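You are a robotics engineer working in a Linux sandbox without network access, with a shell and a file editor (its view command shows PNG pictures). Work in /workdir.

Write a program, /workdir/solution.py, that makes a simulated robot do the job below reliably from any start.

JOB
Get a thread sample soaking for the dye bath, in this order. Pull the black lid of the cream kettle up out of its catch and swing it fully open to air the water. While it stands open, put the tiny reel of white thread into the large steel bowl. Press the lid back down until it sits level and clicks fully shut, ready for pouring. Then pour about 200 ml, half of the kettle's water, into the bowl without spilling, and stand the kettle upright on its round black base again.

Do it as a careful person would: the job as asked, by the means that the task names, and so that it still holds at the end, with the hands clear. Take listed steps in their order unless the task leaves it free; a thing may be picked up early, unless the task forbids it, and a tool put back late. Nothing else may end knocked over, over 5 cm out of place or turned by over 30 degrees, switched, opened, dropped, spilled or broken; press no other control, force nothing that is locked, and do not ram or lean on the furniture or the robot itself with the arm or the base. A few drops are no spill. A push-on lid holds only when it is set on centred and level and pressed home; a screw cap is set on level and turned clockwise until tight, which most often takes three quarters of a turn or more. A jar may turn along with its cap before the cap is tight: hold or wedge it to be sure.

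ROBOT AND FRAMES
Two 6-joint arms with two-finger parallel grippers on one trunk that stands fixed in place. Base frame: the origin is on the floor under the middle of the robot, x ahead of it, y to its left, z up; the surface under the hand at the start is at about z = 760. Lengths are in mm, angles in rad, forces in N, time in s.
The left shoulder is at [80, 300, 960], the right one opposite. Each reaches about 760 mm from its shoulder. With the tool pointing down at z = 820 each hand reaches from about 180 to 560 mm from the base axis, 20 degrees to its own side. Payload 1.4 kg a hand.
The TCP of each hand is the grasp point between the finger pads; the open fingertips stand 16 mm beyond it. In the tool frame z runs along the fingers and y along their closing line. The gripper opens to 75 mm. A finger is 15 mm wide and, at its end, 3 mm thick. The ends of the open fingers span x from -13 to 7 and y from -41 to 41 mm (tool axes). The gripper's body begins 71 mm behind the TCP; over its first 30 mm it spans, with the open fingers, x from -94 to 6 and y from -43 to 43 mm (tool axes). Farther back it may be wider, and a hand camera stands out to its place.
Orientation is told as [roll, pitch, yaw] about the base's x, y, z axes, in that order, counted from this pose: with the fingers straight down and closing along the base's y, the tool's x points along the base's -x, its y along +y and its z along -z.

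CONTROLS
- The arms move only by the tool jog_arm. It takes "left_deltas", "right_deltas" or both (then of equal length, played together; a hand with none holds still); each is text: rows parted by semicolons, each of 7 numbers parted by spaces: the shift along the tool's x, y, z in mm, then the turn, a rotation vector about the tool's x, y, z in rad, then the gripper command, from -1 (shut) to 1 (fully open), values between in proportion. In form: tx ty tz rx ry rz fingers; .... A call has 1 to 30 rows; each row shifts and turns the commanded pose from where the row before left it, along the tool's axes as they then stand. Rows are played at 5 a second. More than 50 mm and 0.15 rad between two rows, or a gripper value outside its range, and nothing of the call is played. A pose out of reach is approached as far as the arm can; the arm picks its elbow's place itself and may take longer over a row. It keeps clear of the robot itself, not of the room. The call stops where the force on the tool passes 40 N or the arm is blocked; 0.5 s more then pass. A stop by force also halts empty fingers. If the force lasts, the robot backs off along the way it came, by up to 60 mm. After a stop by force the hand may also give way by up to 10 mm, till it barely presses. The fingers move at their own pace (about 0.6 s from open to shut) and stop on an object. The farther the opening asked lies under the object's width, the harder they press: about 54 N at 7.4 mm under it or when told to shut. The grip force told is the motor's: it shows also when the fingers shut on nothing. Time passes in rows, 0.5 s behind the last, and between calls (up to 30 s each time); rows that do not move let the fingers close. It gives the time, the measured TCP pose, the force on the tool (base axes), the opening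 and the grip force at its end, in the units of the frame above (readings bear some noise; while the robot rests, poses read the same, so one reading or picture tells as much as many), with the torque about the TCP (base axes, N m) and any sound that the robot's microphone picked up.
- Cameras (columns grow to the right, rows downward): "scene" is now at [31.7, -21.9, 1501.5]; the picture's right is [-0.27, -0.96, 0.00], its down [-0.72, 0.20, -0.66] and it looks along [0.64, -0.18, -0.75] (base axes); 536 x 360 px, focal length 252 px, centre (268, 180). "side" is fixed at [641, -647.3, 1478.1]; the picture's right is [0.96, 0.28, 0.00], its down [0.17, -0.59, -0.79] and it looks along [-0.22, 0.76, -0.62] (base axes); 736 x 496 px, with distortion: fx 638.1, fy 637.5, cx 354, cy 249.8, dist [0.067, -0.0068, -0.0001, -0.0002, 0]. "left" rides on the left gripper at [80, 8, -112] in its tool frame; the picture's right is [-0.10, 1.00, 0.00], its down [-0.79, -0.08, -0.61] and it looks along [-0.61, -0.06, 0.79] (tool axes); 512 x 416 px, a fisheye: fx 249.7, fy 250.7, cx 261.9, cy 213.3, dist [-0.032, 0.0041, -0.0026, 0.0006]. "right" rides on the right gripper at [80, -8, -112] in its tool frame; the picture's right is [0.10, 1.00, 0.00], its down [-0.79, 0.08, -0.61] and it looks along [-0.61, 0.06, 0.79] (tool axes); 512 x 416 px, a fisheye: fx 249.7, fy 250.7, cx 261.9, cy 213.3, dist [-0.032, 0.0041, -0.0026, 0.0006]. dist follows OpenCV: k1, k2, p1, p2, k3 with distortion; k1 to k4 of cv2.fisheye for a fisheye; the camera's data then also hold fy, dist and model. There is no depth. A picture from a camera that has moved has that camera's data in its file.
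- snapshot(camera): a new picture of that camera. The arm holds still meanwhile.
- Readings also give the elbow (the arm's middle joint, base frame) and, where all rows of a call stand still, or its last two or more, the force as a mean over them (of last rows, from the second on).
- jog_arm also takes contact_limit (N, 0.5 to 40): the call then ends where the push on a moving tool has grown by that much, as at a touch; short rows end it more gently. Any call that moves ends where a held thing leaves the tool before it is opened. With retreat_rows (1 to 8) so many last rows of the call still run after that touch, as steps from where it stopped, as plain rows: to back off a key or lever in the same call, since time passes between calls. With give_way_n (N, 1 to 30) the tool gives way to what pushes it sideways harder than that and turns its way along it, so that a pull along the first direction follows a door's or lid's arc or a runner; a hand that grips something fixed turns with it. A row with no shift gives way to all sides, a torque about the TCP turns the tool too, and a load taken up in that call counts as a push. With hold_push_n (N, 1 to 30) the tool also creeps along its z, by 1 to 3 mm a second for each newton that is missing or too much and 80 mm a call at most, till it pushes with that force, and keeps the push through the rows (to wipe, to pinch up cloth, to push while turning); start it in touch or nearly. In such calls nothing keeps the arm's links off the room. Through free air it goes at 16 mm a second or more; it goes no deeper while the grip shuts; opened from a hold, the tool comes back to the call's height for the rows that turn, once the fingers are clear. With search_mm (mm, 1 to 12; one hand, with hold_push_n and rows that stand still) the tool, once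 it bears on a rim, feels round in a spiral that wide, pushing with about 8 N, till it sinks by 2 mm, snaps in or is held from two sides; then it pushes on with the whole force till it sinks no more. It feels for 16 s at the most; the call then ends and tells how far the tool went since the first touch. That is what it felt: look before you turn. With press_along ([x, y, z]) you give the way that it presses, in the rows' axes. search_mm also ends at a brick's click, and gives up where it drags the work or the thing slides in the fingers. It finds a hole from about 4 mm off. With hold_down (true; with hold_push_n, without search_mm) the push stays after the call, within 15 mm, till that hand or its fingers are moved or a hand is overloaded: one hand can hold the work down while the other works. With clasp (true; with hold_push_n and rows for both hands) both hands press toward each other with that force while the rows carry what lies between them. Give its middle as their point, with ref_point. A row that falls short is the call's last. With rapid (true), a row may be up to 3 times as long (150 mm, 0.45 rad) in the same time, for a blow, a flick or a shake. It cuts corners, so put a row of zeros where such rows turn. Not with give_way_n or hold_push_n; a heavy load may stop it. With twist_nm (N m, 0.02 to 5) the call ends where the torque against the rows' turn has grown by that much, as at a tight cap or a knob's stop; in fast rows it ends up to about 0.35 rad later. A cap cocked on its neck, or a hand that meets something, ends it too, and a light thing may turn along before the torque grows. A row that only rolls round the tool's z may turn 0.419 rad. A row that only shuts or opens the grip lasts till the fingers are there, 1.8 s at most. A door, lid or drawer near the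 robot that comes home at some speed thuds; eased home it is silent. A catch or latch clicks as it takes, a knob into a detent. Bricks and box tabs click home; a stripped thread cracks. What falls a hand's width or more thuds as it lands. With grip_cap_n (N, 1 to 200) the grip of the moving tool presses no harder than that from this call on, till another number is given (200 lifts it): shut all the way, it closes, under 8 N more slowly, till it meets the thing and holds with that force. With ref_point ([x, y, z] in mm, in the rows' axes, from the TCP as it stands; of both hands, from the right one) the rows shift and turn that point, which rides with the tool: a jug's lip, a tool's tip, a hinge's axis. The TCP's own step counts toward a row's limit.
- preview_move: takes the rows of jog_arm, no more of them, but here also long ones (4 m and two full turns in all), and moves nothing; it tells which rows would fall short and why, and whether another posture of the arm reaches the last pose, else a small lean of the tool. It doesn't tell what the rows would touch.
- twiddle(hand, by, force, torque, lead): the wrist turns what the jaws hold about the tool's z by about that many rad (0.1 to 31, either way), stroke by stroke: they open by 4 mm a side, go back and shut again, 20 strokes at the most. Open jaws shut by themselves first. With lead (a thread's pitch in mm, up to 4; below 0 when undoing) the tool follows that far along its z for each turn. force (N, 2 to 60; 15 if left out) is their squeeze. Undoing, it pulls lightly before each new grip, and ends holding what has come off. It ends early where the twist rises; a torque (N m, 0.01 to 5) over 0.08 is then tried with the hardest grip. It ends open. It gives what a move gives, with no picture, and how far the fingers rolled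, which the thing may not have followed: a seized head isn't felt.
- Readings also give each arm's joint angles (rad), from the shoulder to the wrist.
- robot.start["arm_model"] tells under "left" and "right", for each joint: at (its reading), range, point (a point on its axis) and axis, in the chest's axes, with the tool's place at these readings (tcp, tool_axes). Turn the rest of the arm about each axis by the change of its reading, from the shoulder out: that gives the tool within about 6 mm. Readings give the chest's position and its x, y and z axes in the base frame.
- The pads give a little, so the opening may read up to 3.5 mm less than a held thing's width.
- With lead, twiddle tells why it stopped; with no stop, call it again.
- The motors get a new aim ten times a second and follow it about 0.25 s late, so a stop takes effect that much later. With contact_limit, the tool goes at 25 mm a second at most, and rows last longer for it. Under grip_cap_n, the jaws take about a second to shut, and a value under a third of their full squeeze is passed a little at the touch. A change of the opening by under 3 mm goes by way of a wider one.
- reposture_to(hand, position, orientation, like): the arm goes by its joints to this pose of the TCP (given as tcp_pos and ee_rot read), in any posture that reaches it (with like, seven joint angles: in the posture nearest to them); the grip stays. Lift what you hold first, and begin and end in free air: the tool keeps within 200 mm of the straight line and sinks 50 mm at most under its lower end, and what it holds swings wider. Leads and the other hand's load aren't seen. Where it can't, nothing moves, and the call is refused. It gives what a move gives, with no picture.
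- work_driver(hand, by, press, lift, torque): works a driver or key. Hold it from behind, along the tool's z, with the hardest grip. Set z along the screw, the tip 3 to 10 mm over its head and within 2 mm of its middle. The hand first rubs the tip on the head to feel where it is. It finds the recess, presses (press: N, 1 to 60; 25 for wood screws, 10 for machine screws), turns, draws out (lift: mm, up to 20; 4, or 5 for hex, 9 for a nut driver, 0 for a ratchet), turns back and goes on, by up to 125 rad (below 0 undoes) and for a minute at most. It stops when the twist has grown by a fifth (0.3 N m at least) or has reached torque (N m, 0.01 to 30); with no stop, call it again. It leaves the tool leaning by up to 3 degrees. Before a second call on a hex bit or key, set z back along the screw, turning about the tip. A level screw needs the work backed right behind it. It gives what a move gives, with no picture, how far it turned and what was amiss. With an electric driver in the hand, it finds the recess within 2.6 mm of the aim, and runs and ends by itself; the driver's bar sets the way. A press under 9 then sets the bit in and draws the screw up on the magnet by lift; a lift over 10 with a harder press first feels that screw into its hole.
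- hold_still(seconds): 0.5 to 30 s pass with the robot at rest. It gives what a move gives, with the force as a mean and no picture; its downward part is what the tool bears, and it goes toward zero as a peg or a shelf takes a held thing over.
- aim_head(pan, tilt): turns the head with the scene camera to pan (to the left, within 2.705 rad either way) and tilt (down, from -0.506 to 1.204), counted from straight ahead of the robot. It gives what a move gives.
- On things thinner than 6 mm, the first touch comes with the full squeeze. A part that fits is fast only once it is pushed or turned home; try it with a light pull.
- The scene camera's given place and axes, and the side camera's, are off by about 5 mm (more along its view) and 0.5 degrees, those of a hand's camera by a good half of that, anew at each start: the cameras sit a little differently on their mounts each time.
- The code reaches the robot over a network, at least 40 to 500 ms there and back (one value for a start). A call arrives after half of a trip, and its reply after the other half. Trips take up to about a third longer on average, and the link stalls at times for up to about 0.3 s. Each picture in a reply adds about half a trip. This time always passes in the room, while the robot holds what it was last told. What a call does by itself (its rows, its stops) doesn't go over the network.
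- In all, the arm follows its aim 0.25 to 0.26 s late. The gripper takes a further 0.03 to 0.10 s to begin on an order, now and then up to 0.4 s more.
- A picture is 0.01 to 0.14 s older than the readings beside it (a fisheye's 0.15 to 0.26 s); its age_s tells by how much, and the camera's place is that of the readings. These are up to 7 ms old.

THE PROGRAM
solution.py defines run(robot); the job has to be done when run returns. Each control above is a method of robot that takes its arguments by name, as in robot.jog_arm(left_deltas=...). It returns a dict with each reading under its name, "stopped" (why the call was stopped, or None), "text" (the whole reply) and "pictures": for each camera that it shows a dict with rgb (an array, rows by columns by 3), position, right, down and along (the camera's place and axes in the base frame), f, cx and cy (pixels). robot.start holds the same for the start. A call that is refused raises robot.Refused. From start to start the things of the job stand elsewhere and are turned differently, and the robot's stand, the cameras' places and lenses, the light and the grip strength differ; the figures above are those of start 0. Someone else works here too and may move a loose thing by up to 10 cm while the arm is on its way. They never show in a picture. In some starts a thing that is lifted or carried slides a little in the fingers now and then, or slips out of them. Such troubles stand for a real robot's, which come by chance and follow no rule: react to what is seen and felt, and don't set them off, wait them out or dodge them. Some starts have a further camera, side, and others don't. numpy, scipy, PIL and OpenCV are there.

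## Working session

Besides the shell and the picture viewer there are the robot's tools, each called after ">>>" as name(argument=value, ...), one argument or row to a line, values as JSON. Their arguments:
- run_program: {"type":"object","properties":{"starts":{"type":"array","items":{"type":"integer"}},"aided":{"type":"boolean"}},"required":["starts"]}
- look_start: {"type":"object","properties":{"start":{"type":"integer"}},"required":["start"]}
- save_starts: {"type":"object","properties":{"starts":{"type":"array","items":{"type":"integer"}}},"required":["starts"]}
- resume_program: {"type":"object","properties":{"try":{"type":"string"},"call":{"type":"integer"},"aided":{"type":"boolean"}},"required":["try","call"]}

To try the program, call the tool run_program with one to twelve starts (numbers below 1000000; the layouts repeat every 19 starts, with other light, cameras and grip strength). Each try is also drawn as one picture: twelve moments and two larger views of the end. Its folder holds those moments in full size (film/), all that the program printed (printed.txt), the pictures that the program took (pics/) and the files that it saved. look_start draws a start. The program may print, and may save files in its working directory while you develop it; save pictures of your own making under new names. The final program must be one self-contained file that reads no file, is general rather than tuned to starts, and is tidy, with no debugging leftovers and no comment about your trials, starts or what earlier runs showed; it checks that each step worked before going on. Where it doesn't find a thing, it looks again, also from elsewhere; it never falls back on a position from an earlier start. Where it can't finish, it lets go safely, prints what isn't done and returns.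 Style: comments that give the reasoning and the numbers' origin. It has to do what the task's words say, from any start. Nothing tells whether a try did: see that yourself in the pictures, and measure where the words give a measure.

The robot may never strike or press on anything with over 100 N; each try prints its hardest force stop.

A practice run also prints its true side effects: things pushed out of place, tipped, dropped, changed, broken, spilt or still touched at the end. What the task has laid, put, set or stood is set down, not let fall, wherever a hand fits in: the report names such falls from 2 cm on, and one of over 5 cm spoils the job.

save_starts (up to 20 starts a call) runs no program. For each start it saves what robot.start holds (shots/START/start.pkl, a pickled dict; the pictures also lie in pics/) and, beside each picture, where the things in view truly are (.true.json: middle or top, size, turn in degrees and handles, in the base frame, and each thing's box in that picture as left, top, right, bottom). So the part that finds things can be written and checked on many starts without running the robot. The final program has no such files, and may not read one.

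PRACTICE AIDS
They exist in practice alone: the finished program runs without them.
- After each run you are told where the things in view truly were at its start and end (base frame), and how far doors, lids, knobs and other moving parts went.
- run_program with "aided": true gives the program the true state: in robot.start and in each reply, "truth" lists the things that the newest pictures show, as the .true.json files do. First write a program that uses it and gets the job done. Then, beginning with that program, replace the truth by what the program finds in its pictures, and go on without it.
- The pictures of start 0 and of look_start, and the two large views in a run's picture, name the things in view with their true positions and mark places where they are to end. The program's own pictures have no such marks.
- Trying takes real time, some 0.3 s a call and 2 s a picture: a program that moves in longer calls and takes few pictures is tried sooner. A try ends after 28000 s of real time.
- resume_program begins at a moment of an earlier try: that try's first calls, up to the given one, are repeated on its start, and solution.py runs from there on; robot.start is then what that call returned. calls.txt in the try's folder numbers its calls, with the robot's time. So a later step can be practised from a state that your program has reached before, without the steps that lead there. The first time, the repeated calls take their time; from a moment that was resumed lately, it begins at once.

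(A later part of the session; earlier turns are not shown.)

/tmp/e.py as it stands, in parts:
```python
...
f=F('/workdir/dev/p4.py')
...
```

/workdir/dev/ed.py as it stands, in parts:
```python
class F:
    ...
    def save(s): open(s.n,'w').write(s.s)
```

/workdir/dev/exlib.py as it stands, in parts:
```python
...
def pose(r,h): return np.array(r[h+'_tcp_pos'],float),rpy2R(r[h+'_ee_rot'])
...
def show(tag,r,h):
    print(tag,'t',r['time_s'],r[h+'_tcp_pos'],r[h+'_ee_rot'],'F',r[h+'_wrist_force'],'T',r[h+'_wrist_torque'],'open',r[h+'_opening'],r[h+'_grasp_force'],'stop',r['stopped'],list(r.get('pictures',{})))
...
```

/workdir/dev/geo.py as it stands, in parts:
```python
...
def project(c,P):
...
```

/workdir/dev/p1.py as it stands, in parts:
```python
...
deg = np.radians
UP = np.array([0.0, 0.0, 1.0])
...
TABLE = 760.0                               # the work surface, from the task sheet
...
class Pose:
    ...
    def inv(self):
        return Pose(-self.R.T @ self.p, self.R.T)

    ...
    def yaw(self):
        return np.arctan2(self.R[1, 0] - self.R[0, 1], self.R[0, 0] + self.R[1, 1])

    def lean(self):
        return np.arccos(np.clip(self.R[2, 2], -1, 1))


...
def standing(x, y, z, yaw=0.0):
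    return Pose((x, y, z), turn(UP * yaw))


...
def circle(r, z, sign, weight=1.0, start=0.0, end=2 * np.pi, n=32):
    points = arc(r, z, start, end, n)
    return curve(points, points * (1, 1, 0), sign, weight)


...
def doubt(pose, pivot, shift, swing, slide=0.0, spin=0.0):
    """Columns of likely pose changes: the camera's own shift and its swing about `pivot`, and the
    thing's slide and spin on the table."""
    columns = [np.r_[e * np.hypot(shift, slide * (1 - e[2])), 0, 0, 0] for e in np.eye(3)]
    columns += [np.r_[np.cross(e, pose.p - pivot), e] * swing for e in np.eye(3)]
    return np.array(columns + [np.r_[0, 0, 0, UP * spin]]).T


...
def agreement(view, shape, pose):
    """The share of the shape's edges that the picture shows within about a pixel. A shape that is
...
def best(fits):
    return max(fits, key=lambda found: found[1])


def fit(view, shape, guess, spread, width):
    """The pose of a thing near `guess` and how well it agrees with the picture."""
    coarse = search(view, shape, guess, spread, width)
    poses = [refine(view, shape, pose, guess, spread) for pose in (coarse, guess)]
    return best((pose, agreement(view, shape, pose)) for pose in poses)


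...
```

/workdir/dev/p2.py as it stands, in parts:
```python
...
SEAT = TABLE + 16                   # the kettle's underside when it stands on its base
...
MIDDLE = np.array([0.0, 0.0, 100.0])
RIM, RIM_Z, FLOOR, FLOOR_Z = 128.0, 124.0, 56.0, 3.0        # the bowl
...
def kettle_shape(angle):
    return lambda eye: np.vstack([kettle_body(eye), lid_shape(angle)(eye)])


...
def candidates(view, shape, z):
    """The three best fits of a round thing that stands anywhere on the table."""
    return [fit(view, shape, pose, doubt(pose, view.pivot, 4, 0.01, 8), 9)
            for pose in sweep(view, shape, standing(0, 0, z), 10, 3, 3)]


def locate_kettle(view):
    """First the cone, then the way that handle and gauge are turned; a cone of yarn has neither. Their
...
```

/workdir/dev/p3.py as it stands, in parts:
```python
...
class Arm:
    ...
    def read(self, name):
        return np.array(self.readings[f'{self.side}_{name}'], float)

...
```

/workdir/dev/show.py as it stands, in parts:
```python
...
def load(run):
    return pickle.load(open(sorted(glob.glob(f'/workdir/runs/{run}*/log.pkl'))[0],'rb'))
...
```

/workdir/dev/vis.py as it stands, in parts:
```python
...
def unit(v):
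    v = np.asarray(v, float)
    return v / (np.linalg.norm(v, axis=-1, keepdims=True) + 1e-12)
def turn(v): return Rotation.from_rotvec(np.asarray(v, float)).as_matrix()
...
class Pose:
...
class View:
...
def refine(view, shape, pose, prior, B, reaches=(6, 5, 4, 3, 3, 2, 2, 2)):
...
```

>>> run_program(
  starts=[385132,710813,368476,199815,535660,968939,996756,802984,751989,389676,796399,486052],
)

```text
start 385132: the program ran to its end; ended at 254 s after 177 calls; force stops 0; side effects: none; picture: runs/081_start385132/film.png
truly, at the start (base frame, mm): kettle lid middle [611.0, -143.0, 975.0], turned to -0.0 degrees (shut 0.0, open 82.0); thread spool middle [461.0, 237.0, 781.0], turned -60.0 degrees; dye bowl middle [645.0, 112.0, 822.0], turned -10.0 degrees; kettle middle [610.0, -171.0, 874.0], turned -90.0 degrees; kettle switch middle [513.0, -195.0, 798.0], turned to 0.0 degrees (shut 0.0, open 14.0); kettle plug middle [590.0, -380.0, 781.0], turned -90.0 degrees; kettle base cord middle [619.0, -268.0, 769.0]; kettle base middle [610.0, -140.0, 771.0], turned -90.0 degrees; ball winder core middle [790.0, -180.0, 807.0], turned -90.0 degrees
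truly, at the end (base frame, mm): kettle lid middle [612.0, -143.0, 975.0], turned to -0.0 degrees (shut 0.0, open 82.0); thread spool middle [681.0, 110.0, 778.0], turned 117.0 degrees; dye bowl middle [645.0, 112.0, 822.0], turned -10.0 degrees; kettle middle [611.0, -171.0, 874.0], turned -91.0 degrees; kettle plug middle [590.0, -380.0, 781.0], turned -90.0 degrees; kettle switch middle [514.0, -194.0, 798.0], turned to 0.0 degrees (shut 0.0, open 14.0); kettle base cord middle [619.0, -268.0, 769.0]
truly, parts that move: kettle lid turns from 0 (shut) to 82 (open) degrees: -0 at the start, -0 to 82 on the way, -0 at the end; kettle switch turns from 0 (shut) to 14 (open) degrees: 0 at the start, 0 to 0 on the way, 0 at the end; ball winder crank turns from 0 (shut) to 360 (open) degrees: 0 at the start, 0 to 0 on the way, 0 at the end; ball winder chuck turns from 0 (shut) to 360 (open) degrees: 0 at the start, 0 to 0 on the way, 0 at the end; spool winder run key slides from 0 (shut) to 2 (open) mm: -0 at the start, -0 to -0 on the way, -0 at the end
done

start 710813: the program ran to its end; ended at 220 s after 177 calls; force stops 0; side effects: none; picture: runs/081_start710813/film.png
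truly, at the start (base frame, mm): kettle lid middle [561.0, -93.0, 975.0], turned to -0.0 degrees (shut 0.0, open 82.0); thread spool middle [416.0, 174.0, 781.0], turned 157.0 degrees; dye bowl middle [593.0, 196.0, 822.0], turned 94.0 degrees; kettle middle [560.0, -121.0, 874.0], turned -90.0 degrees; kettle plug middle [540.0, -330.0, 781.0], turned -90.0 degrees; kettle switch middle [463.0, -145.0, 798.0], turned to 0.0 degrees (shut 0.0, open 14.0); kettle base cord middle [569.0, -218.0, 769.0]; kettle base middle [560.0, -90.0, 771.0], turned -90.0 degrees; ball winder crank middle [660.0, -570.0, 823.0], turned to 0.0 degrees (shut 0.0, open 360.0); ball winder core middle [740.0, -130.0, 807.0], turned -90.0 degrees; ball winder core middle [800.0, -210.0, 807.0], turned -90.0 degrees
truly, at the end (base frame, mm): kettle lid middle [561.0, -96.0, 975.0], turned to -0.0 degrees (shut 0.0, open 82.0); thread spool middle [628.0, 208.0, 778.0], turned -20.0 degrees; dye bowl middle [593.0, 196.0, 822.0], turned 93.0 degrees; kettle middle [560.0, -124.0, 874.0], turned -92.0 degrees; kettle plug middle [540.0, -330.0, 781.0], turned -90.0 degrees; ball winder crank middle [660.0, -570.0, 823.0], turned to 0.0 degrees (shut 0.0, open 360.0); kettle switch middle [463.0, -145.0, 798.0], turned to 0.0 degrees (shut 0.0, open 14.0); kettle base cord middle [569.0, -218.0, 769.0]
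truly, parts that move: kettle lid turns from 0 (shut) to 82 (open) degrees: -0 at the start, -0 to 82 on the way, -0 at the end; kettle switch turns from 0 (shut) to 14 (open) degrees: 0 at the start, 0 to 0 on the way, 0 at the end; ball winder crank turns from 0 (shut) to 360 (open) degrees: 0 at the start, 0 to 0 on the way, 0 at the end; ball winder chuck turns from 0 (shut) to 360 (open) degrees: 0 at the start, 0 to 0 on the way, 0 at the end
done

start 368476: the program ran to its end; ended at 244 s after 200 calls; force stops 0; side effects: none; picture: runs/081_start368476/film.png
truly, at the start (base frame, mm): kettle lid middle [561.0, -143.0, 975.0], turned to -0.0 degrees (shut 0.0, open 82.0); thread spool middle [412.0, 257.0, 781.0], turned 84.0 degrees; dye bowl middle [580.0, 120.0, 822.0], turned -90.0 degrees; kettle middle [560.0, -171.0, 874.0], turned -90.0 degrees; kettle switch middle [463.0, -195.0, 798.0], turned to 0.0 degrees (shut 0.0, open 14.0); kettle plug middle [540.0, -380.0, 781.0], turned -90.0 degrees; kettle base cord middle [569.0, -268.0, 769.0]; kettle base middle [560.0, -140.0, 771.0], turned -90.0 degrees; ball winder core middle [740.0, -180.0, 807.0], turned -90.0 degrees; ball winder core middle [800.0, -260.0, 807.0], turned -90.0 degrees; taut yarn hank middle [676.0, 600.0, 813.0], turned -90.0 degrees; ball winder crank middle [660.0, -620.0, 823.0], turned to 0.0 degrees (shut 0.0, open 360.0)
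truly, at the end (base frame, mm): kettle lid middle [564.0, -141.0, 975.0], turned to -0.0 degrees (shut 0.0, open 82.0); thread spool middle [600.0, 123.0, 778.0], turned -39.0 degrees; dye bowl middle [580.0, 120.0, 822.0], turned -90.0 degrees; kettle middle [565.0, -169.0, 874.0], turned -87.0 degrees; kettle plug middle [540.0, -380.0, 781.0], turned -90.0 degrees; kettle switch middle [470.0, -198.0, 798.0], turned to 0.0 degrees (shut 0.0, open 14.0); kettle base cord middle [569.0, -268.0, 769.0]; ball winder crank middle [660.0, -620.0, 823.0], turned to 0.0 degrees (shut 0.0, open 360.0); taut yarn hank middle [676.0, 600.0, 813.0], turned -90.0 degrees
truly, parts that move: kettle lid turns from 0 (shut) to 82 (open) degrees: -0 at the start, -0 to 82 on the way, -0 at the end; kettle switch turns from 0 (shut) to 14 (open) degrees: 0 at the start, 0 to 0 on the way, 0 at the end; ball winder crank turns from 0 (shut) to 360 (open) degrees: 0 at the start, 0 to 0 on the way, 0 at the end; ball winder chuck turns from 0 (shut) to 360 (open) degrees: 0 at the start, 0 to 0 on the way, 0 at the end
put the reel into the bowl: the fingers shut to 0 mm, which is not the right thing
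done

start 199815: the program ran to its end; ended at 250 s after 178 calls; force stops 0; side effects: none; picture: runs/081_start199815/film.png
truly, at the start (base frame, mm): kettle lid middle [561.0, -143.0, 975.0], turned to -0.0 degrees (shut 0.0, open 82.0); thread spool middle [405.0, 132.0, 781.0], turned 65.0 degrees; dye bowl middle [580.0, 120.0, 822.0], turned -90.0 degrees; kettle middle [560.0, -171.0, 874.0], turned -90.0 degrees; kettle switch middle [463.0, -195.0, 798.0], turned to 0.0 degrees (shut 0.0, open 14.0); kettle plug middle [540.0, -380.0, 781.0], turned -90.0 degrees; kettle base cord middle [569.0, -268.0, 769.0]; kettle base middle [560.0, -140.0, 771.0], turned -90.0 degrees; ball winder core middle [740.0, -180.0, 807.0], turned -90.0 degrees; ball winder core middle [800.0, -260.0, 807.0], turned -90.0 degrees; taut yarn hank middle [676.0, 600.0, 813.0], turned -90.0 degrees; ball winder crank middle [660.0, -620.0, 823.0], turned to 0.0 degrees (shut 0.0, open 360.0)
truly, at the end (base frame, mm): kettle lid middle [565.0, -145.0, 975.0], turned to -0.0 degrees (shut 0.0, open 82.0); thread spool middle [617.0, 117.0, 778.0], turned -42.0 degrees; dye bowl middle [580.0, 120.0, 822.0], turned -90.0 degrees; kettle middle [565.0, -173.0, 874.0], turned -90.0 degrees; kettle plug middle [540.0, -380.0, 781.0], turned -90.0 degrees; kettle switch middle [469.0, -198.0, 798.0], turned to 0.0 degrees (shut 0.0, open 14.0); kettle base cord middle [569.0, -268.0, 769.0]; ball winder crank middle [660.0, -620.0, 823.0], turned to 0.0 degrees (shut 0.0, open 360.0); taut yarn hank middle [676.0, 600.0, 813.0], turned -90.0 degrees
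truly, parts that move: kettle lid turns from 0 (shut) to 82 (open) degrees: -0 at the start, -0 to 82 on the way, -0 at the end; kettle switch turns from 0 (shut) to 14 (open) degrees: 0 at the start, 0 to 0 on the way, 0 at the end; ball winder crank turns from 0 (shut) to 360 (open) degrees: 0 at the start, 0 to 0 on the way, 0 at the end; ball winder chuck turns from 0 (shut) to 360 (open) degrees: 0 at the start, 0 to 0 on the way, 0 at the end
done

start 535660: the program ran to its end; ended at 214 s after 181 calls; force stops 0; side effects: none; picture: runs/081_start535660/film.png
truly, at the start (base frame, mm): kettle lid middle [561.0, -143.0, 975.0], turned to -0.0 degrees (shut 0.0, open 82.0); thread spool middle [412.0, 253.0, 781.0], turned 74.0 degrees; dye bowl middle [590.0, 125.0, 822.0], turned 174.0 degrees; kettle middle [560.0, -171.0, 874.0], turned -90.0 degrees; kettle switch middle [463.0, -195.0, 798.0], turned to 0.0 degrees (shut 0.0, open 14.0); kettle plug middle [540.0, -380.0, 781.0], turned -90.0 degrees; kettle base cord middle [569.0, -268.0, 769.0]; kettle base middle [560.0, -140.0, 771.0], turned -90.0 degrees; ball winder core middle [740.0, -180.0, 807.0], turned -90.0 degrees; ball winder core middle [800.0, -260.0, 807.0], turned -90.0 degrees; taut yarn hank middle [676.0, 600.0, 813.0], turned -90.0 degrees; ball winder crank middle [660.0, -620.0, 823.0], turned to 0.0 degrees (shut 0.0, open 360.0)
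truly, at the end (base frame, mm): kettle lid middle [562.0, -145.0, 975.0], turned to -0.0 degrees (shut 0.0, open 82.0); thread spool middle [628.0, 123.0, 778.0], turned -32.0 degrees; dye bowl middle [590.0, 125.0, 822.0], turned 174.0 degrees; kettle middle [562.0, -173.0, 874.0], turned -89.0 degrees; kettle plug middle [540.0, -380.0, 781.0], turned -90.0 degrees; kettle switch middle [466.0, -199.0, 798.0], turned to 0.0 degrees (shut 0.0, open 14.0); kettle base cord middle [569.0, -268.0, 769.0]; ball winder crank middle [660.0, -620.0, 823.0], turned to 0.0 degrees (shut 0.0, open 360.0); taut yarn hank middle [676.0, 600.0, 813.0], turned -90.0 degrees
truly, parts that move: kettle lid turns from 0 (shut) to 82 (open) degrees: -0 at the start, -0 to 82 on the way, -0 at the end; kettle switch turns from 0 (shut) to 14 (open) degrees: 0 at the start, 0 to 0 on the way, 0 at the end; ball winder crank turns from 0 (shut) to 360 (open) degrees: 0 at the start, 0 to 0 on the way, 0 at the end; ball winder chuck turns from 0 (shut) to 360 (open) degrees: 0 at the start, 0 to 0 on the way, 0 at the end
done

start 968939: the program ran to its end; ended at 216 s after 175 calls; force stops 0; side effects: none; picture: runs/081_start968939/film.png
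truly, at the start (base frame, mm): kettle lid middle [561.0, -93.0, 975.0], turned to -0.0 degrees (shut 0.0, open 82.0); thread spool middle [342.0, 359.0, 781.0], turned -43.0 degrees; dye bowl middle [561.0, 171.0, 822.0], turned -100.0 degrees; kettle middle [560.0, -121.0, 874.0], turned -90.0 degrees; kettle plug middle [540.0, -330.0, 781.0], turned -90.0 degrees; kettle switch middle [463.0, -145.0, 798.0], turned to 0.0 degrees (shut 0.0, open 14.0); kettle base cord middle [569.0, -218.0, 769.0]; kettle base middle [560.0, -90.0, 771.0], turned -90.0 degrees; ball winder crank middle [660.0, -570.0, 823.0], turned to 0.0 degrees (shut 0.0, open 360.0); ball winder core middle [740.0, -130.0, 807.0], turned -90.0 degrees; ball winder core middle [800.0, -210.0, 807.0], turned -90.0 degrees
truly, at the end (base frame, mm): kettle lid middle [564.0, -95.0, 975.0], turned to -0.0 degrees (shut 0.0, open 82.0); thread spool middle [591.0, 171.0, 778.0], turned 131.0 degrees; dye bowl middle [561.0, 171.0, 822.0], turned -100.0 degrees; kettle middle [563.0, -123.0, 874.0], turned -90.0 degrees; kettle plug middle [540.0, -330.0, 781.0], turned -90.0 degrees; ball winder crank middle [660.0, -570.0, 823.0], turned to 0.0 degrees (shut 0.0, open 360.0); kettle switch middle [467.0, -147.0, 798.0], turned to 0.0 degrees (shut 0.0, open 14.0); kettle base cord middle [569.0, -218.0, 769.0]
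truly, parts that move: kettle lid turns from 0 (shut) to 82 (open) degrees: -0 at the start, -0 to 82 on the way, -0 at the end; kettle switch turns from 0 (shut) to 14 (open) degrees: 0 at the start, 0 to 0 on the way, 0 at the end; ball winder crank turns from 0 (shut) to 360 (open) degrees: 0 at the start, 0 to 0 on the way, 0 at the end; ball winder chuck turns from 0 (shut) to 360 (open) degrees: 0 at the start, 0 to 0 on the way, 0 at the end; spool winder run key slides from 0 (shut) to 2 (open) mm: -0 at the start, -0 to -0 on the way, -0 at the end
done

start 996756: the program ran to its end; ended at 276 s after 177 calls; force stops 0; side effects: none; picture: runs/081_start996756/film.png
truly, at the start (base frame, mm): kettle lid middle [611.0, -143.0, 975.0], turned to -0.0 degrees (shut 0.0, open 82.0); thread spool middle [399.0, 265.0, 781.0], turned -158.0 degrees; dye bowl middle [640.0, 106.0, 822.0], turned 4.0 degrees; kettle middle [610.0, -171.0, 874.0], turned -90.0 degrees; kettle base top [610.0, -140.0, 777.0], turned 0.0 degrees; kettle switch middle [513.0, -195.0, 798.0], turned to 0.0 degrees (shut 0.0, open 14.0); kettle plug middle [590.0, -380.0, 781.0], turned -90.0 degrees; kettle base cord middle [619.0, -268.0, 769.0]; kettle base middle [610.0, -140.0, 771.0], turned -90.0 degrees; ball winder core middle [790.0, -180.0, 807.0], turned -90.0 degrees
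truly, at the end (base frame, mm): kettle lid middle [612.0, -145.0, 975.0], turned to -0.0 degrees (shut 0.0, open 82.0); thread spool middle [673.0, 97.0, 778.0], turned -52.0 degrees; dye bowl middle [640.0, 106.0, 822.0], turned 4.0 degrees; kettle middle [611.0, -173.0, 874.0], turned -91.0 degrees; kettle base top [610.0, -140.0, 777.0], turned 0.0 degrees; kettle plug middle [590.0, -380.0, 781.0], turned -90.0 degrees; kettle switch middle [514.0, -195.0, 798.0], turned to 0.0 degrees (shut 0.0, open 14.0); kettle base cord middle [619.0, -268.0, 769.0]
truly, parts that move: kettle lid turns from 0 (shut) to 82 (open) degrees: -0 at the start, -0 to 82 on the way, -0 at the end; kettle switch turns from 0 (shut) to 14 (open) degrees: 0 at the start, 0 to 0 on the way, 0 at the end; ball winder crank turns from 0 (shut) to 360 (open) degrees: 0 at the start, 0 to 0 on the way, 0 at the end; ball winder chuck turns from 0 (shut) to 360 (open) degrees: 0 at the start, 0 to 0 on the way, 0 at the end
done

start 802984: the program ran to its end; ended at 277 s after 203 calls; force stops 0; side effects: none; picture: runs/081_start802984/film.png
truly, at the start (base frame, mm): kettle lid middle [561.0, -193.0, 975.0], turned to -0.0 degrees (shut 0.0, open 82.0); thread spool middle [413.0, 156.0, 781.0], turned 133.0 degrees; dye bowl middle [603.0, 82.0, 822.0], turned 83.0 degrees; kettle middle [560.0, -221.0, 874.0], turned -90.0 degrees; kettle switch middle [463.0, -245.0, 798.0], turned to 0.0 degrees (shut 0.0, open 14.0); kettle base cord middle [569.0, -318.0, 769.0]; kettle plug middle [540.0, -430.0, 781.0], turned -90.0 degrees; kettle base middle [560.0, -190.0, 771.0], turned -90.0 degrees; ball winder core middle [740.0, -230.0, 807.0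], turned -90.0 degrees; taut yarn hank middle [676.0, 550.0, 813.0], turned -90.0 degrees; ball winder core middle [800.0, -310.0, 807.0], turned -90.0 degrees
truly, at the end (base frame, mm): kettle lid middle [565.0, -194.0, 975.0], turned to -0.0 degrees (shut 0.0, open 82.0); thread spool middle [639.0, 78.0, 778.0], turned -58.0 degrees; dye bowl middle [603.0, 82.0, 822.0], turned 83.0 degrees; kettle middle [566.0, -222.0, 874.0], turned -86.0 degrees; kettle plug middle [540.0, -430.0, 781.0], turned -90.0 degrees; kettle switch middle [472.0, -253.0, 798.0], turned to 0.0 degrees (shut 0.0, open 14.0); kettle base cord middle [569.0, -318.0, 769.0]; taut yarn hank middle [676.0, 550.0, 813.0], turned -90.0 degrees; kettle base middle [560.0, -190.0, 771.0], turned -90.0 degrees; ball winder crank middle [660.0, -670.0, 823.0], turned to 0.0 degrees (shut 0.0, open 360.0)
truly, parts that move: kettle lid turns from 0 (shut) to 82 (open) degrees: -0 at the start, -0 to 82 on the way, -0 at the end; kettle switch turns from 0 (shut) to 14 (open) degrees: 0 at the start, 0 to 0 on the way, 0 at the end; ball winder crank turns from 0 (shut) to 360 (open) degrees: 0 at the start, 0 to 0 on the way, 0 at the end; ball winder chuck turns from 0 (shut) to 360 (open) degrees: 0 at the start, 0 to 0 on the way, 0 at the end; counter zero key slides from 0 (shut) to 2 (open) mm: -0 at the start, -0 to -0 on the way, -0 at the end
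pour and stand the kettle back: the kettle and the bowl do not stand level
pour and stand the kettle back: the kettle and the bowl do not stand level
pour and stand the kettle back: the kettle and the bowl do not stand level
pour and stand the kettle back: the kettle and the bowl do not stand level
done

start 751989: the program ran to its end; ended at 294 s after 182 calls; force stops 0; side effects: none; picture: runs/081_start751989/film.png
truly, at the start (base frame, mm): kettle lid middle [611.0, -143.0, 975.0], turned to -0.0 degrees (shut 0.0, open 82.0); thread spool middle [454.0, 37.0, 781.0], turned -80.0 degrees; dye bowl middle [637.0, 129.0, 822.0], turned 172.0 degrees; kettle middle [610.0, -171.0, 874.0], turned -90.0 degrees; kettle switch middle [513.0, -195.0, 798.0], turned to 0.0 degrees (shut 0.0, open 14.0); kettle plug middle [590.0, -380.0, 781.0], turned -90.0 degrees; kettle base cord middle [619.0, -268.0, 769.0]; kettle base middle [610.0, -140.0, 771.0], turned -90.0 degrees; ball winder core middle [790.0, -180.0, 807.0], turned -90.0 degrees
truly, at the end (base frame, mm): kettle lid middle [613.0, -145.0, 975.0], turned to -0.0 degrees (shut 0.0, open 82.0); thread spool middle [668.0, 133.0, 778.0], turned 131.0 degrees; dye bowl middle [637.0, 129.0, 822.0], turned 172.0 degrees; kettle middle [613.0, -173.0, 874.0], turned -89.0 degrees; kettle plug middle [590.0, -380.0, 781.0], turned -90.0 degrees; kettle switch middle [517.0, -199.0, 798.0], turned to 0.0 degrees (shut 0.0, open 14.0); kettle base cord middle [619.0, -268.0, 769.0]
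truly, parts that move: kettle lid turns from 0 (shut) to 82 (open) degrees: -0 at the start, -0 to 82 on the way, -0 at the end; kettle switch turns from 0 (shut) to 14 (open) degrees: 0 at the start, 0 to 0 on the way, 0 at the end; ball winder crank turns from 0 (shut) to 360 (open) degrees: 0 at the start, 0 to 0 on the way, 0 at the end; ball winder chuck turns from 0 (shut) to 360 (open) degrees: 0 at the start, 0 to 0 on the way, 0 at the end; spool winder run key slides from 0 (shut) to 2 (open) mm: -0 at the start, -0 to -0 on the way, -0 at the end
done

start 389676: the program ran to its end; ended at 200 s after 171 calls; force stops 0; side effects: none; picture: runs/081_start389676/film.png
truly, at the start (base frame, mm): kettle lid middle [511.0, -93.0, 975.0], turned to -0.0 degrees (shut 0.0, open 82.0); thread spool middle [373.0, 356.0, 781.0], turned 101.0 degrees; dye bowl middle [514.0, 181.0, 822.0], turned 178.0 degrees; kettle middle [510.0, -121.0, 874.0], turned -90.0 degrees; kettle plug middle [490.0, -330.0, 781.0], turned -90.0 degrees; kettle switch middle [413.0, -145.0, 798.0], turned to 0.0 degrees (shut 0.0, open 14.0); kettle base cord middle [519.0, -218.0, 769.0]; kettle base middle [510.0, -90.0, 771.0], turned -90.0 degrees; ball winder crank middle [610.0, -570.0, 823.0], turned to 0.0 degrees (shut 0.0, open 360.0); ball winder core middle [690.0, -130.0, 807.0], turned -90.0 degrees; ball winder core middle [750.0, -210.0, 807.0], turned -90.0 degrees
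truly, at the end (base frame, mm): kettle lid middle [515.0, -94.0, 975.0], turned to -0.0 degrees (shut 0.0, open 82.0); thread spool middle [546.0, 188.0, 778.0], turned -30.0 degrees; dye bowl middle [514.0, 181.0, 822.0], turned 178.0 degrees; kettle middle [516.0, -122.0, 874.0], turned -88.0 degrees; kettle plug middle [490.0, -330.0, 781.0], turned -90.0 degrees; ball winder crank middle [610.0, -570.0, 823.0], turned to 0.0 degrees (shut 0.0, open 360.0); kettle switch middle [420.0, -149.0, 798.0], turned to 0.0 degrees (shut 0.0, open 14.0); kettle base cord middle [519.0, -218.0, 769.0]; taut yarn hank middle [626.0, 650.0, 813.0], turned -90.0 degrees
truly, parts that move: kettle lid turns from 0 (shut) to 82 (open) degrees: -0 at the start, -0 to 82 on the way, -0 at the end; kettle switch turns from 0 (shut) to 14 (open) degrees: 0 at the start, 0 to 0 on the way, 0 at the end; ball winder crank turns from 0 (shut) to 360 (open) degrees: 0 at the start, 0 to 0 on the way, 0 at the end; ball winder chuck turns from 0 (shut) to 360 (open) degrees: 0 at the start, 0 to 0 on the way, 0 at the end
done

start 796399: the program ran to its end; ended at 239 s after 183 calls; force stops 0; side effects: none; picture: runs/081_start796399/film.png
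truly, at the start (base frame, mm): kettle lid middle [611.0, -93.0, 975.0], turned to -0.0 degrees (shut 0.0, open 82.0); thread spool middle [439.0, 192.0, 781.0], turned 16.0 degrees; dye bowl middle [630.0, 170.0, 822.0], turned -90.0 degrees; kettle middle [610.0, -121.0, 874.0], turned -90.0 degrees; kettle switch middle [513.0, -145.0, 798.0], turned to 0.0 degrees (shut 0.0, open 14.0); kettle plug middle [590.0, -330.0, 781.0], turned -90.0 degrees; kettle base cord middle [619.0, -218.0, 769.0]; kettle base middle [610.0, -90.0, 771.0], turned -90.0 degrees; ball winder crank middle [710.0, -570.0, 823.0], turned to 0.0 degrees (shut 0.0, open 360.0); ball winder core middle [790.0, -130.0, 807.0], turned -90.0 degrees
truly, at the end (base frame, mm): kettle lid middle [612.0, -94.0, 975.0], turned to -0.0 degrees (shut 0.0, open 82.0); thread spool middle [663.0, 166.0, 778.0], turned 151.0 degrees; dye bowl middle [630.0, 170.0, 822.0], turned -90.0 degrees; kettle middle [611.0, -122.0, 874.0], turned -92.0 degrees; kettle plug middle [590.0, -330.0, 781.0], turned -90.0 degrees; kettle switch middle [513.0, -142.0, 798.0], turned to 0.0 degrees (shut 0.0, open 14.0); ball winder crank middle [710.0, -570.0, 823.0], turned to 0.0 degrees (shut 0.0, open 360.0); kettle base cord middle [619.0, -218.0, 769.0]
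truly, parts that move: kettle lid turns from 0 (shut) to 82 (open) degrees: -0 at the start, -0 to 82 on the way, -0 at the end; kettle switch turns from 0 (shut) to 14 (open) degrees: 0 at the start, 0 to 0 on the way, 0 at the end; ball winder crank turns from 0 (shut) to 360 (open) degrees: 0 at the start, 0 to 0 on the way, 0 at the end; ball winder chuck turns from 0 (shut) to 360 (open) degrees: 0 at the start, 0 to 0 on the way, 0 at the end; spool winder run key slides from 0 (shut) to 2 (open) mm: -0 at the start, -0 to -0 on the way, -0 at the end
done

start 486052: the program ran to its end; ended at 226 s after 174 calls; force stops 0; side effects: none; picture: runs/081_start486052/film.png
truly, at the start (base frame, mm): kettle lid middle [561.0, -143.0, 975.0], turned to -0.0 degrees (shut 0.0, open 82.0); thread spool middle [390.0, 99.0, 781.0], turned 139.0 degrees; dye bowl middle [571.0, 143.0, 822.0], turned 178.0 degrees; kettle middle [560.0, -171.0, 874.0], turned -90.0 degrees; kettle switch middle [463.0, -195.0, 798.0], turned to 0.0 degrees (shut 0.0, open 14.0); kettle plug middle [540.0, -380.0, 781.0], turned -90.0 degrees; kettle base cord middle [569.0, -268.0, 769.0]; kettle base middle [560.0, -140.0, 771.0], turned -90.0 degrees; ball winder core middle [740.0, -180.0, 807.0], turned -90.0 degrees; ball winder core middle [800.0, -260.0, 807.0], turned -90.0 degrees; taut yarn hank middle [676.0, 600.0, 813.0], turned -90.0 degrees; ball winder crank middle [660.0, -620.0, 823.0], turned to 0.0 degrees (shut 0.0, open 360.0)
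truly, at the end (base frame, mm): kettle lid middle [560.0, -144.0, 975.0], turned to -0.0 degrees (shut 0.0, open 82.0); thread spool middle [605.0, 148.0, 778.0], turned -40.0 degrees; dye bowl middle [571.0, 143.0, 822.0], turned 178.0 degrees; kettle middle [559.0, -172.0, 874.0], turned -90.0 degrees; kettle plug middle [540.0, -380.0, 781.0], turned -90.0 degrees; kettle switch middle [463.0, -196.0, 798.0], turned to 0.0 degrees (shut 0.0, open 14.0); kettle base cord middle [569.0, -268.0, 769.0]; ball winder crank middle [660.0, -620.0, 823.0], turned to 0.0 degrees (shut 0.0, open 360.0); taut yarn hank middle [676.0, 600.0, 813.0], turned -90.0 degrees
truly, parts that move: kettle lid turns from 0 (shut) to 82 (open) degrees: -0 at the start, -0 to 81.9 on the way, -0 at the end; kettle switch turns from 0 (shut) to 14 (open) degrees: 0 at the start, 0 to 0 on the way, 0 at the end; ball winder crank turns from 0 (shut) to 360 (open) degrees: 0 at the start, 0 to 0 on the way, 0 at the end; ball winder chuck turns from 0 (shut) to 360 (open) degrees: 0 at the start, 0 to 0 on the way, 0 at the end; spool winder run key slides from 0 (shut) to 2 (open) mm: -0 at the start, -0 to -0 on the way, -0 at the end
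done
```

```bash
cd /workdir/dev; ls ../runs/081_start802984/pics | grep png | sed -n '20,48p' | tr '\n' ' '; echo; ls ../runs/081_start368476/pics | grep png | sed -n '10,30p' | tr '\n' ' '; echo; f=$(ls ../runs/081_start802984/pics/*left.json | sed -n 9p); echo $f; cat $f; echo; sed -n '/^def over_rim/,/^def reel_shape/p' p2.py
```

```text
085_scene.png 087_right.png 091_right.png 093_right.png 097_right.png 111_right.png 116_scene.png 119_left.png 123_scene.png 126_left.png 130_scene.png 132_left.png 136_scene.png 138_left.png 142_scene.png 144_left.png 147_right.png 151_right.png 156_left.png 158_left.png 160_left.png 163_left.png 165_left.png 167_left.png 169_left.png 171_left.png 173_left.png 175_left.png 178_left.png 
026_right.png 034_right.png 039_scene.png 041_scene.png 043_left.png 049_left.png 051_left.png 064_scene.png 066_scene.png 068_left.png 073_left.png 076_left.png 085_left.png 087_left.png 097_left.png 102_scene.png 105_right.png 109_right.png 112_right.png 114_right.png 127_right.png 
../runs/081_start802984/pics/126_left.json
{"position": [244.1, 156.3, 986.6], "right": [0.5466, 0.8324, 0.0923], "down": [-0.3192, 0.1051, 0.9418], "along": [0.7742, -0.5442, 0.3232], "f": 249.7, "cx": 261.9, "cy": 213.3, "fy": 250.7, "dist": [-0.032, 0.0041, -0.0026, 0.0006], "model": "fisheye", "age_s": 0.196}
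def over_rim(points, eye, margin):
    """Which points of the bowl's floor an eye sees over the rim, with a margin to spare."""
    way = points + (eye - points) * (RIM_Z - FLOOR_Z) / (eye[2] - FLOOR_Z)
    return np.hypot(way[..., 0], way[..., 1]) < RIM - margin


def bowl_shape(eye):
    """The bright rim, and the edge of the flat floor as far as it shows."""
    floor = circle(FLOOR + 2, FLOOR_Z + 1, 1, 0.7, n=32)
    return np.vstack([circle(RIM, RIM_Z, 1, n=72), floor[over_rim(floor[:, :3], eye, 12)]])


def reel_shape(eye, halo=0.0):
```

```bash
cd /workdir/dev; cat > t73.py <<'EOF'
exec(open('/workdir/dev/show.py').read().split("if __name__")[0])
import json
from PIL import Image
def note(*a): pass
np.set_printoptions(precision=1, suppress=True, linewidth=200)
def pic(f):
    c=json.load(open(f[:-4]+'.json')); c['rgb']=np.array(Image.open(f).convert('RGB'))
    if 'scene' in f: return View(c)
    s=1 if 'left' in f else -1
    R=np.array([[-.10*s,1,0],[-.79,-.08*s,-.61],[-.61,-.06*s,.79]]).T; u,_,w=np.linalg.svd(R)
    cam=Pose(c['position'],np.array([c[k] for k in('right','down','along')]).T)
    return View(c,cam@Pose((80,8*s,-112),u@w).inv(),75)
def first_level(fs,fl):
    v=pic(fs); (k,_),(b,_)=locate_kettle(v),best(candidates(v,bowl_shape,TABLE))
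    K=standing(*k(MIDDLE)[:2],SEAT,k.yaw()); B=standing(*b(UP*RIM_Z)[:2],TABLE)
    view=pic(fl); kettle,s1=fit(view,kettle_shape(0),K,doubt(K,view.pivot,11,deg(4),5,.1),9)
    g=kettle@K.inv()@B; bowl,s2=fit(view,bowl_shape,g,doubt(g,kettle(MIDDLE),3,deg(1.5),6),9)
    rim,span=bowl(UP*RIM_Z),bowl(UP*RIM_Z)-kettle(MIDDLE); up=unit(kettle.R[:,2]+bowl.R[:,2])
    up=unit(up+span*(TABLE+RIM_Z-SEAT-MIDDLE[2]-up@span)/(span@span))
    level=Pose(B(UP*RIM_Z),turn(np.cross(up,UP)))@Pose(-rim)
    return dict(view=view,K=K,B=B,kettle=kettle,bowl=bowl,s1=s1,s2=s2,up=up,level=level)
def draw(view,*things):
    sc=1.5; im=cv2.resize((255*(view.rgb/255)**.8).astype(np.uint8),None,fx=sc,fy=sc,interpolation=cv2.INTER_CUBIC)
    for P,sh in things:
        for p in view.project(P(sh(P.inv()(view.pose.p))[:,:3])): cv2.circle(im,tuple((((p+.5)*sc-.5)*16).astype(int).tolist()),12,(255,0,0),-1,cv2.LINE_AA,4)
    return cv2.resize(np.ascontiguousarray(im[::-1,::-1][300:600,150:620]),None,fx=1.5,fy=1.5)
if __name__=='__main__':
    d='/workdir/runs/081_start802984/pics/'; ims=[]
    for a,b in((116,119),(123,126),(130,132),(136,138),(142,144)):
        r=first_level(f'{d}{a}_scene.png',f'{d}{b}_left.png'); L=r['level']
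        print(b,f"{r['s1']:.2f} {r['s2']:.2f}",'K',r['K'].p,'B',r['B'].p,'up',np.degrees(r['up'][:2]),'kettle',(L@r['kettle']).p,np.degrees((L@r['kettle']).R[:2,2]),'bowl',np.degrees((L@r['bowl']).R[:2,2]))
        ims.append(draw(r['view'],(r['kettle'],kettle_shape(0)),(r['bowl'],bowl_shape)))
    ims.append(draw(r['view']))
    Image.fromarray(np.vstack([np.hstack(ims[i:i+2]) for i in(0,4)])).save('/tmp/a.png')
EOF
python3 t73.py
```

```text
119 0.82 0.66 K [ 542.7 -199.8  776. ] B [592.   72.1 760. ] up [ 3.1 -3.2] kettle [ 583.8 -215.6  776.1] [-0.   2.2] bowl [0.1 0.9]
126 0.83 0.65 K [ 542.8 -199.9  776. ] B [592.   72.1 760. ] up [ 3.  -2.9] kettle [ 583.6 -215.5  776.1] [-0.1  2.2] bowl [0.2 0.9]
132 0.89 0.87 K [ 542.8 -199.9  776. ] B [592.   72.1 760. ] up [ 2.3 -0.8] kettle [ 558.  -199.6  776. ] [0.3 0.2] bowl [-0.2  0.3]
138 0.82 0.68 K [ 542.8 -199.9  776. ] B [592.   72.1 760. ] up [ 3.1 -2.9] kettle [ 583.1 -215.6  776. ] [0.  2.2] bowl [0.1 0.8]
144 0.82 0.66 K [ 542.8 -199.9  776. ] B [592.   72.1 760. ] up [ 3.  -2.8] kettle [ 582.6 -215.4  776. ] [0.  2.1] bowl [0.1 0.9]
```

View /tmp/a.png

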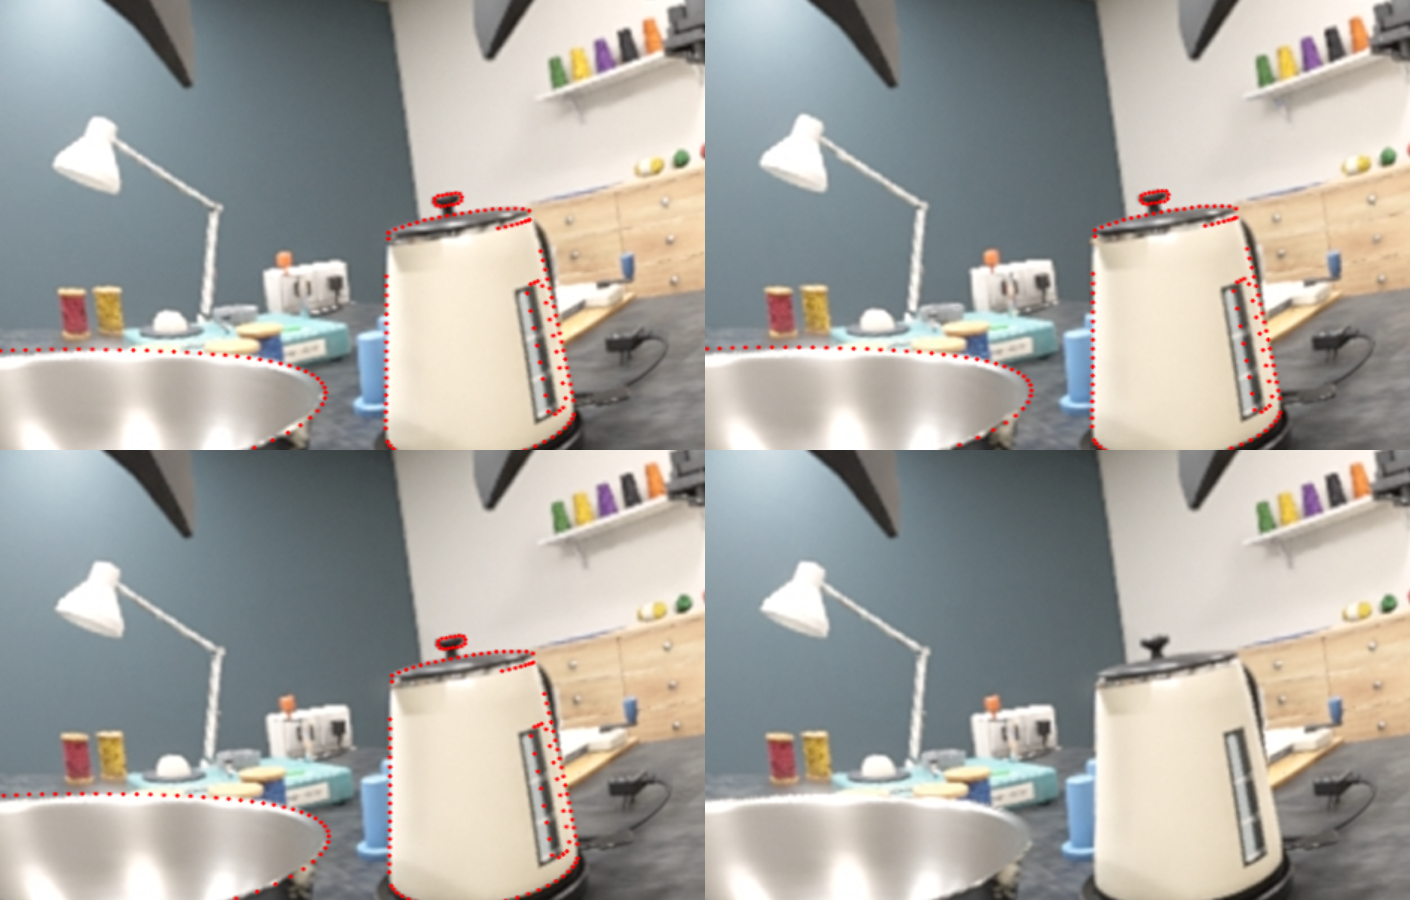

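```bash
cd /workdir/dev; sed -n '/^def kettle_marks/,/^def kettle_body/p' p2.py; cat > t74.py <<'EOF'
import os; os.environ['OMP_NUM_THREADS']=os.environ['OPENBLAS_NUM_THREADS']='1'
exec(open('/workdir/dev/t73.py').read().split("if __name__=='__main__'")[0])
import multiprocessing as mp
cv2.setNumThreads(1)
def levelled(view,K,B,kettle):
    g=kettle@K.inv()@B; bowl,s2=fit(view,bowl_shape,g,doubt(g,kettle(MIDDLE),3,deg(1.5),6),9)
    rim,span=bowl(UP*RIM_Z),bowl(UP*RIM_Z)-kettle(MIDDLE); up=unit(kettle.R[:,2]+bowl.R[:,2])
    up=unit(up+span*(TABLE+RIM_Z-SEAT-MIDDLE[2]-up@span)/(span@span))
    L=Pose(B(UP*RIM_Z),turn(np.cross(up,UP)))@Pose(-rim)
    return L,s2,np.degrees(max((L@t).lean() for t in(kettle,bowl))),up
def turned(view,kettle,K):
    sp=doubt(K,view.pivot,11,deg(4),5,.1)
    poses=[refine(view,kettle_shape(0),kettle@standing(0,0,0,y),K,sp) for y in deg([0,-8,8,-16,16])]
    return best((p,agreement(view,kettle_shape(0),p)) for p in poses)
def job(d):
    fs=sorted(glob.glob(d+'/pics/*.png')); out=[]; last=None
    for i in range(4,len(fs)-1):
        if 'scene' in fs[i] and 'left' in fs[i+1] and json.load(open(fs[i+1][:-4]+'.json'))['along'][2]>0.15:
            r=first_level(fs[i],fs[i+1]); view=r['view']
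            L0,b0,l0,u0=levelled(view,r['K'],r['B'],r['kettle']); k1,s1=turned(view,r['kettle'],r['K']); L1,b1,l1,u1=levelled(view,r['K'],r['B'],k1)
            out.append(f"{d[-15:]} {fs[i+1][-12:-9]} old {r['s1']:.2f} {b0:.2f} lean {l0:.1f} | new {s1:.2f} {b1:.2f} lean {l1:.1f} dyaw {np.degrees(k1.yaw()-r['kettle'].yaw()):.1f} vs head {np.degrees(k1.yaw()-r['K'].yaw()):.1f} dup {np.degrees(u1-u0)[:2]}")
    return out
if __name__=='__main__':
    with mp.Pool(2) as p:
        for o in p.imap(job,sorted(glob.glob('/workdir/runs/081*')+glob.glob('/workdir/runs/078*'))): print('\n'.join(o))
EOF
timeout 560 python3 t74.py
```

```text
def kettle_marks(eye):
    """What tells how the kettle is turned: the black handle and the black frame of the gauge."""
    line = handle_line()
    aside = unit(np.cross(np.gradient(line, axis=0), line - eye))
    parts = [curve(line + s * 10.8 * aside, s * aside, -1) for s in (-1, 1)]
    z = np.linspace(43, 140, 8)
    for s, end in ((-1, 37.6), (1, 145.6)):
        a = 1.35 + s * 0.17 * (kettle_radius(z) / 69) ** 0.19
        parts.append(curve(np.c_[kettle_radius(z) * np.cos(a), kettle_radius(z) * np.sin(a), z], (-s, 0, 0), -1))
        parts.append(curve(arc(kettle_radius(end), end, 1.23, 1.47, 3), s * UP, -1))
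    return unhidden(np.vstack(parts), eye)


def kettle_body(eye):
078_start195441 124 old 0.87 0.86 lean 0.4 | new 0.87 0.86 lean 0.4 dyaw -0.0 vs head 0.8 dup [ 0. -0.]
078_start195441 180 old 0.82 0.88 lean 0.6 | new 0.82 0.88 lean 0.6 dyaw -0.0 vs head 0.8 dup [-0.  0.]
078_start200184 128 old 0.85 0.91 lean 0.5 | new 0.85 0.91 lean 0.5 dyaw 0.0 vs head 1.2 dup [ 0. -0.]
078_start259486 195 old 0.90 0.81 lean 0.5 | new 0.90 0.81 lean 0.5 dyaw 0.0 vs head -0.2 dup [-0. -0.]
078_start298914 113 old 0.84 0.75 lean 1.6 | new 0.90 0.89 lean 0.3 dyaw -11.3 vs head 2.1 dup [-0.6  1. ]
078_start325440 116 old 0.86 0.83 lean 0.9 | new 0.86 0.83 lean 0.9 dyaw -0.0 vs head -0.1 dup [ 0. -0.]
078_start502906 116 old 0.80 0.81 lean 0.6 | new 0.80 0.81 lean 0.6 dyaw 0.0 vs head -0.3 dup [-0.  0.]
078_start600608 121 old 0.92 0.81 lean 0.8 | new 0.92 0.81 lean 0.8 dyaw 0.0 vs head -0.0 dup [0. 0.]
078_start617890 142 old 0.87 0.85 lean 0.5 | new 0.87 0.85 lean 0.5 dyaw 0.0 vs head 2.8 dup [ 0. -0.]
078_start642638 112 old 0.89 0.87 lean 0.4 | new 0.89 0.87 lean 0.4 dyaw 0.0 vs head 0.4 dup [ 0. -0.]
078_start734971 134 old 0.90 0.86 lean 0.4 | new 0.90 0.86 lean 0.4 dyaw 0.0 vs head 0.5 dup [-0.  0.]
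078_start734971 195 old 0.85 0.85 lean 0.7 | new 0.85 0.85 lean 0.7 dyaw -0.0 vs head 0.3 dup [ 0. -0.]
078_start774134 113 old 0.92 0.80 lean 0.6 | new 0.93 0.80 lean 0.6 dyaw 0.0 vs head -0.5 dup [-0.  0.]
078_start960721 112 old 0.84 0.90 lean 0.6 | new 0.84 0.90 lean 0.6 dyaw -0.0 vs head -0.5 dup [-0. -0.]
081_start199815 117 old 0.81 0.87 lean 0.7 | new 0.81 0.87 lean 0.7 dyaw 0.0 vs head -1.9 dup [ 0. -0.]
081_start368476 135 old 0.89 0.86 lean 0.5 | new 0.89 0.86 lean 0.5 dyaw 0.0 vs head 1.2 dup [-0. -0.]
081_start385132 115 old 0.86 0.86 lean 0.5 | new 0.87 0.86 lean 0.5 dyaw -0.0 vs head -0.6 dup [-0.  0.]
081_start389676 106 old 0.83 0.84 lean 0.6 | new 0.83 0.84 lean 0.6 dyaw 0.0 vs head -0.9 dup [-0. -0.]
081_start486052 113 old 0.91 0.88 lean 0.7 | new 0.91 0.88 lean 0.8 dyaw -0.0 vs head 0.8 dup [-0.  0.]
081_start535660 118 old 0.84 0.79 lean 0.8 | new 0.84 0.79 lean 0.8 dyaw 0.0 vs head -1.0 dup [-0.  0.]
081_start710813 116 old 0.92 0.88 lean 0.4 | new 0.92 0.88 lean 0.4 dyaw 0.0 vs head 1.5 dup [-0.  0.]
081_start751989 119 old 0.88 0.85 lean 0.5 | new 0.88 0.86 lean 0.5 dyaw -0.0 vs head -0.3 dup [ 0. -0.]
081_start796399 120 old 0.80 0.81 lean 0.6 | new 0.80 0.81 lean 0.6 dyaw 0.0 vs head -1.1 dup [ 0. -0.]
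081_start802984 119 old 0.82 0.66 lean 2.2 | new 0.91 0.89 lean 0.4 dyaw -11.1 vs head 2.8 dup [-0.7  2. ]
081_start802984 126 old 0.83 0.65 lean 2.2 | new 0.89 0.85 lean 0.4 dyaw -11.2 vs head 2.8 dup [-0.6  2. ]
081_start802984 132 old 0.89 0.87 lean 0.4 | new 0.89 0.87 lean 0.4 dyaw 0.0 vs head 2.8 dup [ 0. -0.]
081_start802984 138 old 0.82 0.68 lean 2.2 | new 0.88 0.90 lean 0.4 dyaw -11.1 vs head 2.7 dup [-0.7  2. ]
081_start802984 144 old 0.82 0.66 lean 2.1 | new 0.89 0.86 lean 0.4 dyaw -11.2 vs head 2.8 dup [-0.7  1.9]
081_start968939 112 old 0.83 0.84 lean 0.5 | new 0.83 0.84 lean 0.5 dyaw 0.0 vs head 0.8 dup [ 0. -0.]
081_start996756 115 old 0.89 0.77 lean 0.6 | new 0.89 0.77 lean 0.6 dyaw 0.0 vs head 1.2 dup [-0. -0.]
```

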